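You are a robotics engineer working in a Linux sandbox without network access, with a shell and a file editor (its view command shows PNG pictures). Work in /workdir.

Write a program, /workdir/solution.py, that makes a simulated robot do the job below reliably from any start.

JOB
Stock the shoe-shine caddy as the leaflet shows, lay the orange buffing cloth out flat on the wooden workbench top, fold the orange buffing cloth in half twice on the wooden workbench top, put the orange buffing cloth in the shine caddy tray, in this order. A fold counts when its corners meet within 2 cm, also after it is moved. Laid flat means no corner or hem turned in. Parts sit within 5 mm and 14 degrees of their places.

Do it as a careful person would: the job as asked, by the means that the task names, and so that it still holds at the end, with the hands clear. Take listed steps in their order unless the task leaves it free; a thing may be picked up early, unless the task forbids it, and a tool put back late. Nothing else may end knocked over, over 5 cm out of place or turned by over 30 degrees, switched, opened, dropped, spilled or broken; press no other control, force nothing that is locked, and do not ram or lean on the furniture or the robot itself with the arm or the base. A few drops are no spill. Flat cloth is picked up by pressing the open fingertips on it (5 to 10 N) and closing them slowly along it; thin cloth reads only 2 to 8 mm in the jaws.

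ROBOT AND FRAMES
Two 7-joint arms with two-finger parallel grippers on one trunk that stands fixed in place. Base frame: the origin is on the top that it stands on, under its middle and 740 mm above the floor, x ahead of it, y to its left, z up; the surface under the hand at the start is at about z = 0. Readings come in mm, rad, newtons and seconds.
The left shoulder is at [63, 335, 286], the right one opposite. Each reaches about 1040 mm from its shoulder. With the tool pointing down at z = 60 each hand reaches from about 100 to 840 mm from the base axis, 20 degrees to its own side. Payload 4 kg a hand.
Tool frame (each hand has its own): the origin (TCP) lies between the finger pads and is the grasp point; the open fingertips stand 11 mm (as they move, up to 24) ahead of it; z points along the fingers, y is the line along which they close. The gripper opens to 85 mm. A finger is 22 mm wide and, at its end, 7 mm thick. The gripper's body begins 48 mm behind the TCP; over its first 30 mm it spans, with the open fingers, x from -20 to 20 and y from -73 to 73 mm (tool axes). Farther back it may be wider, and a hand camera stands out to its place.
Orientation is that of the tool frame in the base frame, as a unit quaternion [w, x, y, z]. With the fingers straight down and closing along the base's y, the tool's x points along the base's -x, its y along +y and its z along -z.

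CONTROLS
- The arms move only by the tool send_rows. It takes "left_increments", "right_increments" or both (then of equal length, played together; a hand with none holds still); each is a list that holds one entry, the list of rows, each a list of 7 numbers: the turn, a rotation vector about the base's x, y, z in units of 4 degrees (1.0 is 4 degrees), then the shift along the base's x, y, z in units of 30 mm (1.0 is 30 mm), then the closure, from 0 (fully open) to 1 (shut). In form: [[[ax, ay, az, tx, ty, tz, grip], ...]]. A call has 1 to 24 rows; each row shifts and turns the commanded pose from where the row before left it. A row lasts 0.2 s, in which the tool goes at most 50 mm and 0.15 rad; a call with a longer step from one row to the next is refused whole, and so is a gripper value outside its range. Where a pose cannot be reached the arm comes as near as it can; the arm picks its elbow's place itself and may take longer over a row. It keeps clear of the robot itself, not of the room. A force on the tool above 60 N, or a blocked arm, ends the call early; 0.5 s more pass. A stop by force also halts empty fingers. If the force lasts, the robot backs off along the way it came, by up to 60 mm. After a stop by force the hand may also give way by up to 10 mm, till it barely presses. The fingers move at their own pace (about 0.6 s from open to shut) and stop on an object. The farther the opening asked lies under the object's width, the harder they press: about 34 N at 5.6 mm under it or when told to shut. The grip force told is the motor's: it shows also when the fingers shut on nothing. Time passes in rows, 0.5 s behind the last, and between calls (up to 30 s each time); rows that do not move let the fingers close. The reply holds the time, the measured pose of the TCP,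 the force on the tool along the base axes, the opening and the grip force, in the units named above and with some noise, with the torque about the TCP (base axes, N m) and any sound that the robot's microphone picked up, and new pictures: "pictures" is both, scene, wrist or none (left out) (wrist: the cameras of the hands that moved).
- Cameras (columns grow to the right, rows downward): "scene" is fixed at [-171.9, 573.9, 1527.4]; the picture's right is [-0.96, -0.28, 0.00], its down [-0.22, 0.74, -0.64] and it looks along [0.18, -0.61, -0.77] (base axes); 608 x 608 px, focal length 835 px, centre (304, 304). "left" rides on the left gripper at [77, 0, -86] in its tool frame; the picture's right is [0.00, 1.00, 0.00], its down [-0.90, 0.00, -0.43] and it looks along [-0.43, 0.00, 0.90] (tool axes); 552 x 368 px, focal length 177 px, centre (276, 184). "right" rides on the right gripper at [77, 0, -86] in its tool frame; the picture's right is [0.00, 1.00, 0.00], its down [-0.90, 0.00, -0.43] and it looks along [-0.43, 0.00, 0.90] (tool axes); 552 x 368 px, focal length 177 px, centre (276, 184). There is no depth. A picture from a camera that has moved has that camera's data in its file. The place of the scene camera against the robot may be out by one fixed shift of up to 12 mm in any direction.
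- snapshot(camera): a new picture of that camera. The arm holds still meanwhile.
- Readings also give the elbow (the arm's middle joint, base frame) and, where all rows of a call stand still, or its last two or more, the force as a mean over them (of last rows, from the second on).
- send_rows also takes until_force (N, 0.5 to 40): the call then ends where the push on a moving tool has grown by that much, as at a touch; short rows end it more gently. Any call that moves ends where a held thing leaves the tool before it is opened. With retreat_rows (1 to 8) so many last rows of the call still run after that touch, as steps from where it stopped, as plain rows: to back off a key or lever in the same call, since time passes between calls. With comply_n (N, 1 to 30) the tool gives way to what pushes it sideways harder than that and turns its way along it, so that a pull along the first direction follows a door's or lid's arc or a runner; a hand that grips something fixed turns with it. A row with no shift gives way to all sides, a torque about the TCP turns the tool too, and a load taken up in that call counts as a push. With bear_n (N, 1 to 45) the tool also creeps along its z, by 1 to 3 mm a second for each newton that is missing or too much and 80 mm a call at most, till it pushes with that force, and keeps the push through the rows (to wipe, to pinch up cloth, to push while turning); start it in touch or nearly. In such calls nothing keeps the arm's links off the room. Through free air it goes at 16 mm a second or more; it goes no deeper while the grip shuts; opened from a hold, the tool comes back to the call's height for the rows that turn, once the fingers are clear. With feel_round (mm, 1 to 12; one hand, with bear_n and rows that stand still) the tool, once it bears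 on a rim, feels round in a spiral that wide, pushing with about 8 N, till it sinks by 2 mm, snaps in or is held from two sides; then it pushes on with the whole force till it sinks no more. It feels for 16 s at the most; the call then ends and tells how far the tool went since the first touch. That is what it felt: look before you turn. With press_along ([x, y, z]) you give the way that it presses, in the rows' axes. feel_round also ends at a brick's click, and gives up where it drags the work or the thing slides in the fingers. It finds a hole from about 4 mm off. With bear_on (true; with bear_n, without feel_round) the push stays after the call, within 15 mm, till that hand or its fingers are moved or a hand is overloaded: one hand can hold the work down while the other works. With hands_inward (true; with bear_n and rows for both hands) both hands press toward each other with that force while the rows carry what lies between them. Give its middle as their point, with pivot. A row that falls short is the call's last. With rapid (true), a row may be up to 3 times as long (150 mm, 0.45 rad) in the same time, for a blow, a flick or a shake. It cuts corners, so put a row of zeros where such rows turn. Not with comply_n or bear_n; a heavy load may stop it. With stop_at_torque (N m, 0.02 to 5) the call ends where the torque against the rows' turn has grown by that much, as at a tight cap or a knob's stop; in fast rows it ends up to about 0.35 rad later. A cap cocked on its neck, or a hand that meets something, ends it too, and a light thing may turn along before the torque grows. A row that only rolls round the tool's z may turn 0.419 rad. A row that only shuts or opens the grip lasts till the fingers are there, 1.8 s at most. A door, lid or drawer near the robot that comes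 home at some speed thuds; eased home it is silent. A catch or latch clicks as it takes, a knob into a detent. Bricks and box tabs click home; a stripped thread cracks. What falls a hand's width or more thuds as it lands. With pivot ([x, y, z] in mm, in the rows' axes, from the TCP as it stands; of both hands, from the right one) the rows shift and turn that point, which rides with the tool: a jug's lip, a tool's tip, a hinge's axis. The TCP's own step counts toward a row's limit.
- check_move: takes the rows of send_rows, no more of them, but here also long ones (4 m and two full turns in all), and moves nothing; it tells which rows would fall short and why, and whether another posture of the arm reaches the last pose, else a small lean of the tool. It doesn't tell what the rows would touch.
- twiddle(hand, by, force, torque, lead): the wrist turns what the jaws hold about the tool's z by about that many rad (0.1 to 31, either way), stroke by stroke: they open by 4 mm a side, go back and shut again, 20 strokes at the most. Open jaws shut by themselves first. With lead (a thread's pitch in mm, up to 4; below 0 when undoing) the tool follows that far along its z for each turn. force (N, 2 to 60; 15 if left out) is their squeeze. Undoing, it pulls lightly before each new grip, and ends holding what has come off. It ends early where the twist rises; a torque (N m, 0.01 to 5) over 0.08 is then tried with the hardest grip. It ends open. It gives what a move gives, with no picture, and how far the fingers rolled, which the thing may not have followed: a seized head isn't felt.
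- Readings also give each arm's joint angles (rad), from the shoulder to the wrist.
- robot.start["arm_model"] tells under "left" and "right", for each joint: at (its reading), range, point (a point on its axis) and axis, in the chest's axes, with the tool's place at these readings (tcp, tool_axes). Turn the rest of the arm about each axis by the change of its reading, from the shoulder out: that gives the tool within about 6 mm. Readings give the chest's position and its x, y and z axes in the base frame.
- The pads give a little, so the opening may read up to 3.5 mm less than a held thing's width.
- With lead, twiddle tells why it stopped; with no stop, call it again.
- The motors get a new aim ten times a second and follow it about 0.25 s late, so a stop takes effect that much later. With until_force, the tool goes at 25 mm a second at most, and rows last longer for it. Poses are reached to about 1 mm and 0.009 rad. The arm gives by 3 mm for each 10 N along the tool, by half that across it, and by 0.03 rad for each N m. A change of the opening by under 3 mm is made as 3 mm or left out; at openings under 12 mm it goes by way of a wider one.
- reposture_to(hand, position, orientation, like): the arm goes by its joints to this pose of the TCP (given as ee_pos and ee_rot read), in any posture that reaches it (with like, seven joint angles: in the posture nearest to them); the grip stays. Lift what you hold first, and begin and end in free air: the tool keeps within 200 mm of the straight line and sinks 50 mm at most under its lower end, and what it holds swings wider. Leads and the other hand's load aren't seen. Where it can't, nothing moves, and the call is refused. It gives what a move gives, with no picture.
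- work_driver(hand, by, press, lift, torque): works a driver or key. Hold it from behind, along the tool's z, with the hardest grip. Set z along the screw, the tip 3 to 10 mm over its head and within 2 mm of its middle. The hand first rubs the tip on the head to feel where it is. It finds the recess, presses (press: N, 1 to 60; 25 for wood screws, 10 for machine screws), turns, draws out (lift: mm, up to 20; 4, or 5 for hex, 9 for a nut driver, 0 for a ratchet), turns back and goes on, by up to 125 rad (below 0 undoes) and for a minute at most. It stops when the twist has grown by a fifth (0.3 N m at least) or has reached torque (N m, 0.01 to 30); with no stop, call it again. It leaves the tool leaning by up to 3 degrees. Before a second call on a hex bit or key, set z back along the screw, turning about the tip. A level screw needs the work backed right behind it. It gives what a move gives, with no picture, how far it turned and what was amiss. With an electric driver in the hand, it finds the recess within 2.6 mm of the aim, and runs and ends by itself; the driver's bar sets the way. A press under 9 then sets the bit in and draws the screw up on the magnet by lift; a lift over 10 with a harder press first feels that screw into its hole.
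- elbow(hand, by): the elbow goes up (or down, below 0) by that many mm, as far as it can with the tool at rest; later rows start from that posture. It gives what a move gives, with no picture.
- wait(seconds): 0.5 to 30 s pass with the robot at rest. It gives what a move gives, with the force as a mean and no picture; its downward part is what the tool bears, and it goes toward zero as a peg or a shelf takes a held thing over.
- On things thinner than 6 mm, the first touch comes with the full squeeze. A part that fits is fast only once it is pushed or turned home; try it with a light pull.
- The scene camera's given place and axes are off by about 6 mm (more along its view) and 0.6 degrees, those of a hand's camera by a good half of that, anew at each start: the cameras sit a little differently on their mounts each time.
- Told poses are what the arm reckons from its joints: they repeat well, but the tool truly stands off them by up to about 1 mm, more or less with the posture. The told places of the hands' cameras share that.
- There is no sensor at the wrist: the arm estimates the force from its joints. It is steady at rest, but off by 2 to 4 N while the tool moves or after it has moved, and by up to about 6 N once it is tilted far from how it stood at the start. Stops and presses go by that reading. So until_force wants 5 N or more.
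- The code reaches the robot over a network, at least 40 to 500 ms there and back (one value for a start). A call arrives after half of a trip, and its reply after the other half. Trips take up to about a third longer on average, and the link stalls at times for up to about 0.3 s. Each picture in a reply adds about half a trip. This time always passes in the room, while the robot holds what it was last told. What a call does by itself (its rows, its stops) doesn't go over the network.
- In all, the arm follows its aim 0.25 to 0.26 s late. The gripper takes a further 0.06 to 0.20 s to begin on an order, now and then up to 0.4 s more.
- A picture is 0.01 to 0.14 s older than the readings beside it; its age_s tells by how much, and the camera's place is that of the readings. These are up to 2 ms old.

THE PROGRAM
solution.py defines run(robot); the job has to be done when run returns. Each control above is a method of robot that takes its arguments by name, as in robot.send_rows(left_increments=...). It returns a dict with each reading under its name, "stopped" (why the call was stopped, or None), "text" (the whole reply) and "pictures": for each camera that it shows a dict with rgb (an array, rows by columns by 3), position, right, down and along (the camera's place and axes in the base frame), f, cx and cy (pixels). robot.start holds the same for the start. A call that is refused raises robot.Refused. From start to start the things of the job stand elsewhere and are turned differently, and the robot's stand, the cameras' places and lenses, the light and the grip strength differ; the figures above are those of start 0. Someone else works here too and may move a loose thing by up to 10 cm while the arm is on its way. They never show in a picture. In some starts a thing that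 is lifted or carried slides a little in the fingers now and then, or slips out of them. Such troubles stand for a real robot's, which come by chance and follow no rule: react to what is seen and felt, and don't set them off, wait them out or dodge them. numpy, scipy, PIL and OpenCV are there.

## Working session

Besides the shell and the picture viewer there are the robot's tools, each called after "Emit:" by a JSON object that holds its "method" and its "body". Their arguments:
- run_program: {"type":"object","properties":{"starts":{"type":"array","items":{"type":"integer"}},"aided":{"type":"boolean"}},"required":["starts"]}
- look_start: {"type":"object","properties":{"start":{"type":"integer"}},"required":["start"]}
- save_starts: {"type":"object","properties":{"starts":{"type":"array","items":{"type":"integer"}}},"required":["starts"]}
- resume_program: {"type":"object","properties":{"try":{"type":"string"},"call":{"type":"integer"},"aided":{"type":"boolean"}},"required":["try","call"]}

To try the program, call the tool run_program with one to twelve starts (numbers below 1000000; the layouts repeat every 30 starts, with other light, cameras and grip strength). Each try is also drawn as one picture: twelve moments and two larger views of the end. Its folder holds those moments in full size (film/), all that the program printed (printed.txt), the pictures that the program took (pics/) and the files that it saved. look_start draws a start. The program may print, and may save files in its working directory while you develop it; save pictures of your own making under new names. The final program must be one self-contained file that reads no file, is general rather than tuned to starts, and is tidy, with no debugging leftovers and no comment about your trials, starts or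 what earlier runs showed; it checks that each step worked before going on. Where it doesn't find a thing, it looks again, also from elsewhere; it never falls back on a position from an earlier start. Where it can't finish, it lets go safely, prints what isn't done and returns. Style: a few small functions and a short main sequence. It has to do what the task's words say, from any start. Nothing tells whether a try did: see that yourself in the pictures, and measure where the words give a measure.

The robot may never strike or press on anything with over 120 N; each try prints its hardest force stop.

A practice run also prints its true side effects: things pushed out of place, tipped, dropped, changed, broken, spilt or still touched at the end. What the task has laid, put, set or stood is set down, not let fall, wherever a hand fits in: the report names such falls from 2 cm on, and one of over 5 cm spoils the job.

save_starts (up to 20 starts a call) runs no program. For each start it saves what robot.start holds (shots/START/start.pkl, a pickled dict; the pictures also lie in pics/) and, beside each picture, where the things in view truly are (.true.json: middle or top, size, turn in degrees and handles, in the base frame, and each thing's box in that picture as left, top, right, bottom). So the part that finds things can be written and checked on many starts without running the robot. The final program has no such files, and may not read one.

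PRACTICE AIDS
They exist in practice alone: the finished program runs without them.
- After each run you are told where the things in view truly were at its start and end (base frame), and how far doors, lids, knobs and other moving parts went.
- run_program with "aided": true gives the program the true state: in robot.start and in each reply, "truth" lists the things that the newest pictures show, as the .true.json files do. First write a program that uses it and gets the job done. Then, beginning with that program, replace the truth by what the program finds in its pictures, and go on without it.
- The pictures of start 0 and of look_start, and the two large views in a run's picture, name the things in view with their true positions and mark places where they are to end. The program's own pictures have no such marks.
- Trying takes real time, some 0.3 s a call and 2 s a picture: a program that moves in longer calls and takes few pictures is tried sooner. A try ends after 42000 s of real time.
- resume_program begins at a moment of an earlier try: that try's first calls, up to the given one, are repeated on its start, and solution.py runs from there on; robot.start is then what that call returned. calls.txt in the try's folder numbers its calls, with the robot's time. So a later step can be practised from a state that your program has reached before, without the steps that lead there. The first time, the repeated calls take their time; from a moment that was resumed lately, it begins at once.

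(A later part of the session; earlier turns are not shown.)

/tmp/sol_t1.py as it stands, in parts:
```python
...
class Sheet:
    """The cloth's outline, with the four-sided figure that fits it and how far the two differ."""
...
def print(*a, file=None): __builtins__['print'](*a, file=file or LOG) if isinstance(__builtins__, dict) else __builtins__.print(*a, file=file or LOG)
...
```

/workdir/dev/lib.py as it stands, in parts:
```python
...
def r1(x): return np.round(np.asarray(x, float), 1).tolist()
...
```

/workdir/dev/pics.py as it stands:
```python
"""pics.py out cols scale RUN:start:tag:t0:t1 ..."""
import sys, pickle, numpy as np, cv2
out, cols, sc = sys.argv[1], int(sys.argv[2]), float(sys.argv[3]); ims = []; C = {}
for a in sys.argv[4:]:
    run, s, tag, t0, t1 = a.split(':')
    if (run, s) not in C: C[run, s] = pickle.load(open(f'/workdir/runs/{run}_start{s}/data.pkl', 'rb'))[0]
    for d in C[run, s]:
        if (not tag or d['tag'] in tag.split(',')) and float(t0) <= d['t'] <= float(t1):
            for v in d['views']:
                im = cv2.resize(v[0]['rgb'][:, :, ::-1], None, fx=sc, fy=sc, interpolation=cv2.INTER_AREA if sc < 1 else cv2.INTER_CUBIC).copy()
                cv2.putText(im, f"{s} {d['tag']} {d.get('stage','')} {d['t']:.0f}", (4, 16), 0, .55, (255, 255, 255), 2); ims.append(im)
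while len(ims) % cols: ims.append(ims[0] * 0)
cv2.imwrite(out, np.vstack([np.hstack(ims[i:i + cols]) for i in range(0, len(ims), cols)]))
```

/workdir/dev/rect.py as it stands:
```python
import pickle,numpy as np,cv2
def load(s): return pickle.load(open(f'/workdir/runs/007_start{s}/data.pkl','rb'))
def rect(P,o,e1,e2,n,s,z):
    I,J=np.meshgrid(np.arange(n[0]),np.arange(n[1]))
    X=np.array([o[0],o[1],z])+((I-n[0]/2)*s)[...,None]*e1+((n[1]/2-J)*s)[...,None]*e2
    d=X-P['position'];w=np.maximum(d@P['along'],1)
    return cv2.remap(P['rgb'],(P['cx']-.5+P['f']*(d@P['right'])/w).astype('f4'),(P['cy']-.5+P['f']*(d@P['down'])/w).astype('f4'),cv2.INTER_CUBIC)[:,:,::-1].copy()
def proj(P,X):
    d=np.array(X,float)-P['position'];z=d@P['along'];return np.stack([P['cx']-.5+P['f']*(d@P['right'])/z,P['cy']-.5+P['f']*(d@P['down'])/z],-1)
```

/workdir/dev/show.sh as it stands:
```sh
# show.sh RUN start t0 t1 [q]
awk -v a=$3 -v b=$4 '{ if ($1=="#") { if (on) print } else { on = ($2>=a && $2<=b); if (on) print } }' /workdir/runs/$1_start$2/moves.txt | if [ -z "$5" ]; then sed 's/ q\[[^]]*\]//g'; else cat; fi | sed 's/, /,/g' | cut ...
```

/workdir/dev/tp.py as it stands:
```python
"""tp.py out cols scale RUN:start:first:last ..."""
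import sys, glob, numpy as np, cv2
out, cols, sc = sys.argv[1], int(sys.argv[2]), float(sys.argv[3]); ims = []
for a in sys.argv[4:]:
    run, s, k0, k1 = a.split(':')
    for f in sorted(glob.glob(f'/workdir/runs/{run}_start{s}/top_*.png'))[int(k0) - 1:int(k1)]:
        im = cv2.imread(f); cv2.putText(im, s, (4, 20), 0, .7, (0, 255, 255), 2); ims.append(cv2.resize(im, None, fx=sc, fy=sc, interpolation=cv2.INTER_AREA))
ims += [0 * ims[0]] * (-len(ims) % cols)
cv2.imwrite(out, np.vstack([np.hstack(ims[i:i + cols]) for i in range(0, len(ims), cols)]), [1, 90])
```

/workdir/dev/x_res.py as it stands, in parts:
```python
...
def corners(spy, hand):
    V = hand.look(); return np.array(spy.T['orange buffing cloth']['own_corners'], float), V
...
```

```bash
cd /workdir/dev; python3 pics.py /tmp/a.jpg 4 0.85 057:42:hang,laid,flat:1240:1320 057:31:hang,laid,flat:1820:1900 057:42:hang,laid:1830:2110 057:31:hang,laid:1130:1195; ./show.sh 057 42 1262 1315 | cut -c1-200; python3 - <<'EOF'
from lib import *
for s in (8,27,30,31,32,33,34,36,40,42):
    D,mount,wood,cad=pickle.load(open(f'/workdir/runs/057_start{s}/data.pkl','rb')); E=[]
    for d in D:
        if d['tag']=='flat' and d['open']>=0.93:
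            S=Sheet(d['ring']); K=d['K']
            o=[(np.linalg.norm((K[j]-S.middle)[:2])-np.linalg.norm((S.corners[k]-S.middle)[:2]))/2**.5 for k in range(4) for j in [np.linalg.norm(K-S.corners[k],axis=1).argmin()] if S.blunt[k]<6 and K[j,2]<4]
            E.append((np.mean(o) if o else np.nan,100*(d['open']-S.share)))
    print(s,len(E),r1(np.nanmean(E,0)),r1(mount[:3]))
EOF
grep -h -B3 " f1 " ../runs/057*/log.txt | grep "carry\| f1 " | cut -c1-220
```

```text
501 1267.7 stroke<pinch_up send {'bear_n': 8}  l[510.8,-95.2,25.7] F[1,0,8] g2.0 r[376.0,-295.2,25.7] F[0,1,9] g6.4
502 1269.2 pinch_up<lay_down send   l[509.8,-92.2,34.5] F[2,-1,-1] g2.0 r[373.7,-296.9,36.6] F[1,-1,-2] g2.3
#   carry t1269 lr lane [-265,412] 60 m 321 s 1.3 True gaps [2.0,2.3]
503 1274.9 lay_down<flatten send   l[181.9,-66.4,320.6] F[4,1,0] g1.2 r[215.4,-288.8,320.7] F[2,-1,0] g2.3
504 1276.2 lay_down<flatten send   l[127.6,-65.8,317.6] F[2,0,1] g1.2 r[190.2,-286.7,317.6] F[0,-2,1] g2.3
505 1278.9 tauten<lay_down send {'until_force': 7} STOP l[121.7,-46.2,318.1] F[2,1,1] g0.0 r[195.9,-305.9,316.9] F[0,-1,1] g2.3
506 1280.8 lay_down<flatten send   l[122.9,-45.9,318.2] F[1,0,1] g0.0 r[195.6,-305.8,317.6] F[0,-1,1] g2.3
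507 1280.8 look<note snap {'camera': 'right'} 
508 1287.3 lay_down<flatten send   l[386.2,24.8,104.7] F[-1,1,1] g0.0 r[454.2,-232.1,105.3] F[-2,-2,-2] g2.3
509 1289.5 lay_down<flatten send   l[479.1,49.8,37.5] F[2,0,0] g0.0 r[548.3,-207.5,38.3] F[-2,-1,0] g2.3
510 1289.5 look<note snap {'camera': 'right'} 
511 1290.6 lay_down<flatten send   l[480.0,49.8,32.5] F[0,1,0] g0.0 r[548.6,-208.1,32.3] F[0,-1,1] g2.3
512 1292.1 lay_down<flatten send {'bear_n': 6}  l[479.6,49.1,24.6] F[2,0,0] g0.0 r[548.8,-207.9,28.2] F[0,0,4] g2.3
513 1301.3 stroke<lay_down send {'bear_n': 6}  l[480.3,48.8,20.1] F[3,-1,4] g56.0 r[549.1,-207.4,20.4] F[0,0,6] g58.0
514 1302.6 lay_down<flatten send   l[480.3,48.8,20.1] F[3,0,4] g56.0 r[549.1,-207.5,20.3] F[0,0,6] g58.0
515 1304.0 lay_down<flatten send   l[479.5,49.9,53.3] F[2,0,-1] g55.6 r[548.1,-207.7,54.2] F[1,1,-4] g56.0
516 1306.2 rise<flatten send   l[479.5,49.7,310.8] F[0,0,-1] g55.6 r[547.9,-208.0,309.3] F[0,1,-1] g56.0
517 1309.4 swing<stand_by repo   l[59.7,9.7,430.1] F[2,-1,0] g55.6
8 5 [1.7, 1.1] [-1.2, 1.0, -2.0]
27 2 [4.2, 2.2] [2.1, 1.7, 2.3]
30 6 [3.6, 1.9] [-5.4, 2.4, 1.2]
31 10 [3.0, 1.7] [0.1, -1.5, -1.5]
32 8 [1.0, 1.4] [-1.4, -0.8, -3.2]
33 6 [4.0, 0.8] [0.5, 1.5, 8.4]
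34 5 [0.7, 1.8] [-3.5, -2.9, -7.9]
36 7 [2.8, 1.5] [0.3, 1.7, 2.7]
40 13 [2.0, 1.7] [0.1, -1.9, -4.5]
42 6 [1.0, 2.1] [1.2, -2.2, 3.1]
  carry t1128 rl lane [-405, 299] -180 m 178 0.3 gaps [2.6, 2.9]
12 f1 t1153 share 0.50 sides [142, 317, 148, 316] blunt [2, 4, 5, 7] rag 5 | open 0.51 top 15 [[-129, -159, 5], [-128, -154, 1], [-129, 160, 2], [-131, 156, 9]] spread [6, 8]
  carry t956 lr lane [-395, 276] 150 m 184 0.6 gaps [2.5, 2.5]
10 f1 t980 share 0.50 sides [296, 156, 293, 156] blunt [3, 4, 4, 1] rag 3 | open 0.51 top 15 [[-142, 146, 8], [-143, -149, 5], [-137, -152, 1], [-137, 146, 2]] spread [7, 8]
  carry t1293 lr lane [-395, 335] 150 m 151 0.3 gaps [2.9, 2.4]
12 f1 t1326 share 0.49 sides [316, 145, 314, 142] blunt [6, 5, 0, 2] rag 5 | open 0.51 top 19 [[-126, 160, 1], [-130, 155, 8], [-126, -159, 19], [-122, -154, 12]] spread [9, 9]
  carry t1070 rl lane [-405, 300] -180 m 226 0.6 gaps [2.6, 2.6]
11 f1 t1088 share 0.49 sides [153, 294, 159, 293] blunt [3, 4, 6, 3] rag 4 | open 0.5 top 11 [[-140, 146, 5], [-141, -148, 4], [-140, -148, 10], [-141, 142, 11]] spread [6, 7]
  carry t781 rl lane [-405, 300] -180 m 182 0.3 gaps [2.9, 2.9]
6 f1 t807 share 0.50 sides [156, 296, 158, 292] blunt [2, 5, 5, 2] rag 3 | open 0.5 top 13 [[-143, 149, 6], [-143, -147, 3], [-139, -148, 2], [-139, 148, 2]] spread [5, 5]
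  carry t1225 lr lane [-395, 276] 150 m 184 0.6 gaps [2.4, 2.4]
10 f1 t1253 share 0.49 sides [317, 145, 310, 144] blunt [8, 9, 2, 2] rag 6 | open 0.52 top 12 [[-130, 157, 1], [-130, 152, 4], [-131, -159, 3], [-131, -159, 1]] spread [2, 5]
```

View /tmp/a.jpg

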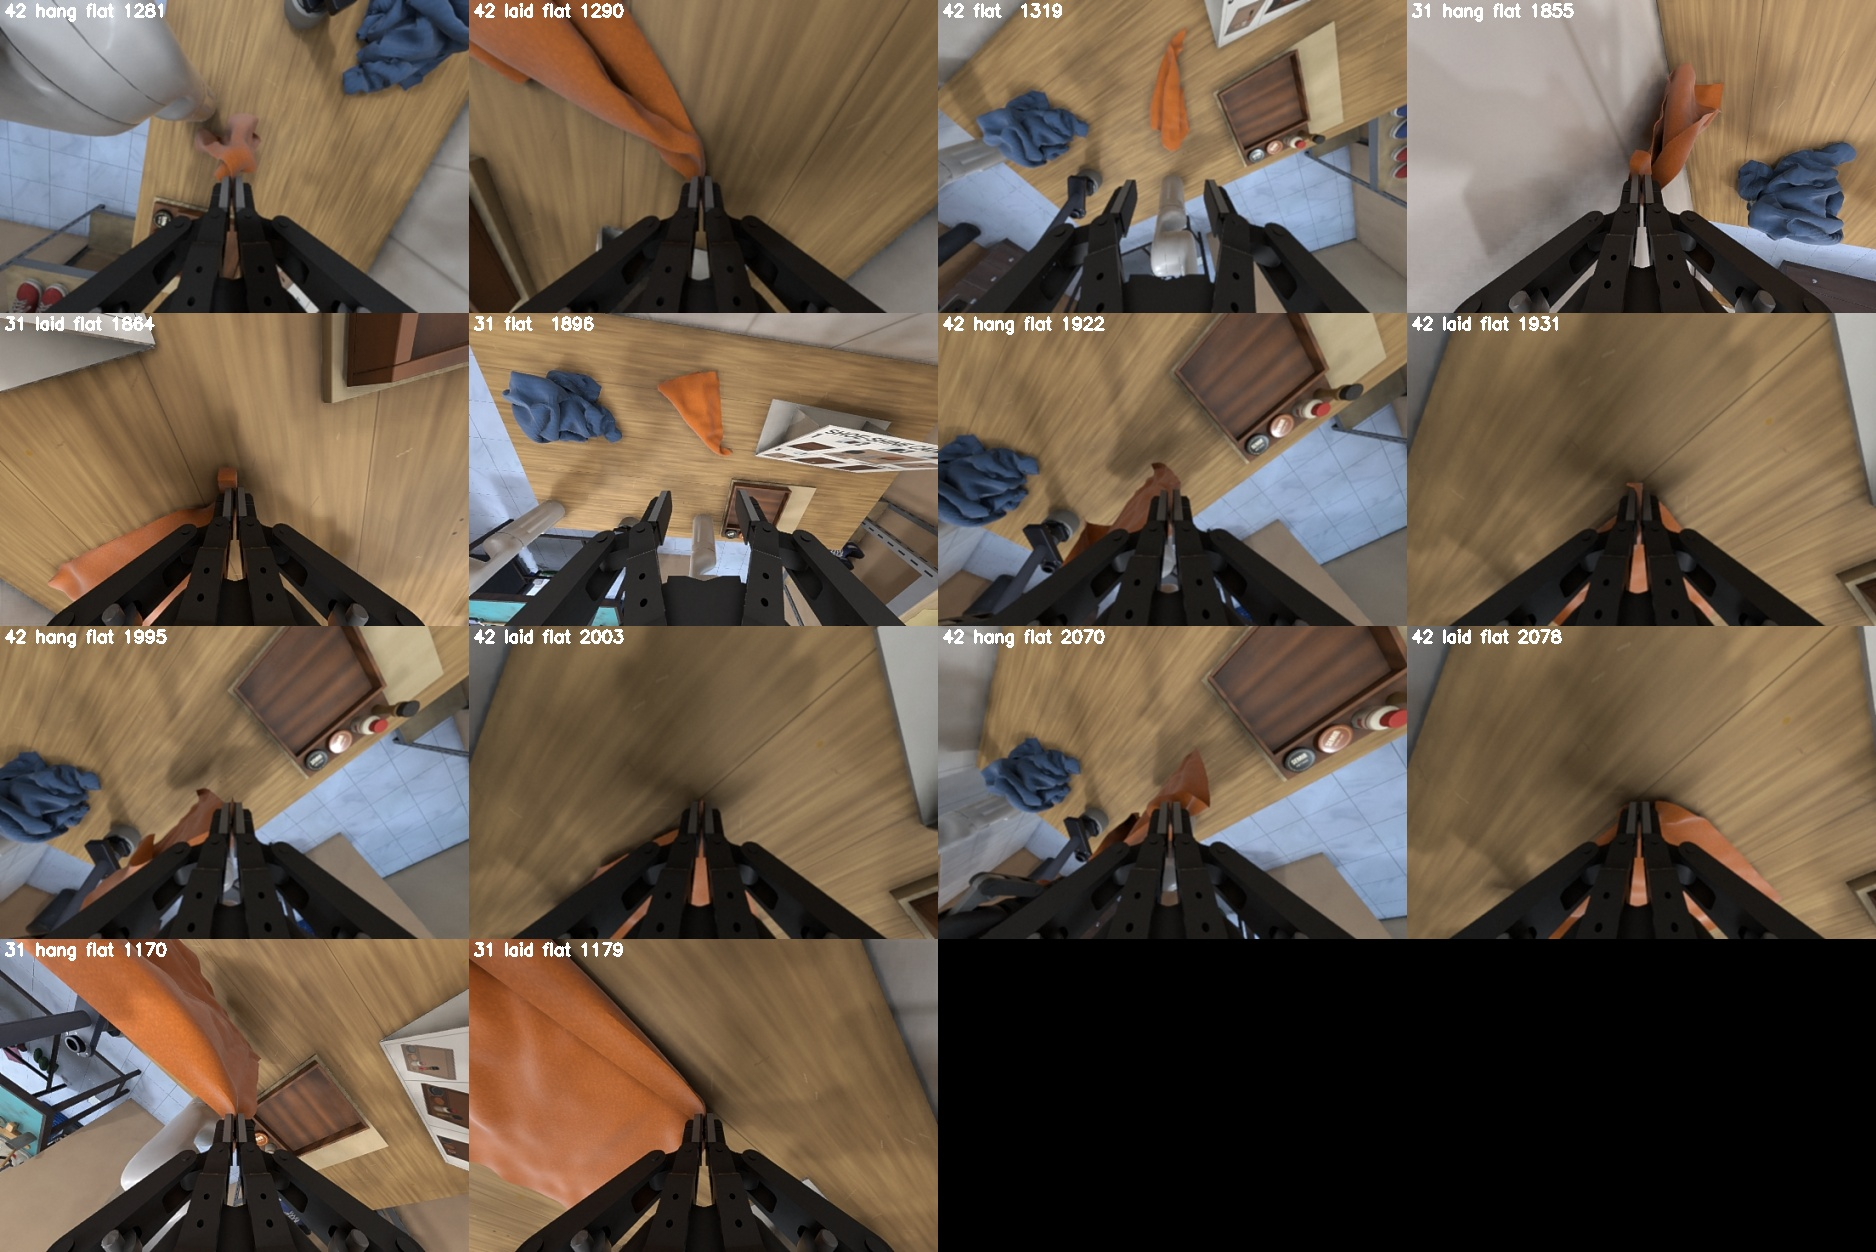

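```bash
cd /workdir; ls; ls dev; wc -l dev/p*.py
```

```text
__pycache__
dev
pics
runs
shots
solution.py
start0
view
a41.py
a42.py
a_corner.py
a_peek.py
a_tips.py
a_tips2.py
a_tips3.py
base.py
chain.py
chain2.py
e1.py
e2.py
e3.py
e4.py
e5.py
e6.py
e7.py
e8.py
e9.py
ed.py
emb.py
ex.sh
folds.py
free.py
grid.py
kin.py
last.sh
lib.py
maps.py
mk.sh
mka.sh
mkc.sh
mkr.sh
mks.sh
mock.py
mont.py
montage.py
mounts.pkl
old_p1.py
old_p5.py
old_p5b.py
old_p5c.py
old_p5d.py
old_p5e.py
old_p5f.py
old_p5g.py
old_p5h.py
old_p5i.py
old_p5j.py
old_try49.py
old_try53.py
p0_head.py
p1_view.py
p2_arm.py
p3_find.py
p4_stock.py
p4b_leaflet.py
p5_cloth.py
p6_main.py
pics.py
rect.py
res.sh
rr.py
s1.py
seq.py
show.sh
summ.py
t_all.py
t_cal.py
t_close.py
t_col.py
t_f.py
t_find.py
t_fold.py
t_held.py
t_held2.py
t_held3.py
t_held4.py
t_ik.py
t_lane.py
t_leaf.py
t_m.py
t_m2.py
t_map.py
t_mask.py
t_mast.py
t_mock.py
t_pick.py
t_plan.py
t_plan2.py
t_post.py
t_prof.py
t_rec.py
t_res.py
t_stock.py
t_why.py
tops.py
tp.py
v42.py
x_all.py
x_cloth.py
x_emb.py
x_flat.py
x_fold.py
x_leaf.py
x_note.py
x_pin.py
x_res.py
x_run.py
x_s0.py
x_spy.py
x_stock.py
x_truth.py
x_try.py
   18 dev/p0_head.py
  177 dev/p1_view.py
  258 dev/p2_arm.py
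  350 dev/p3_find.py
  233 dev/p4_stock.py
   59 dev/p4b_leaflet.py
  638 dev/p5_cloth.py
   44 dev/p6_main.py
   13 dev/pics.py
 1790 total
```

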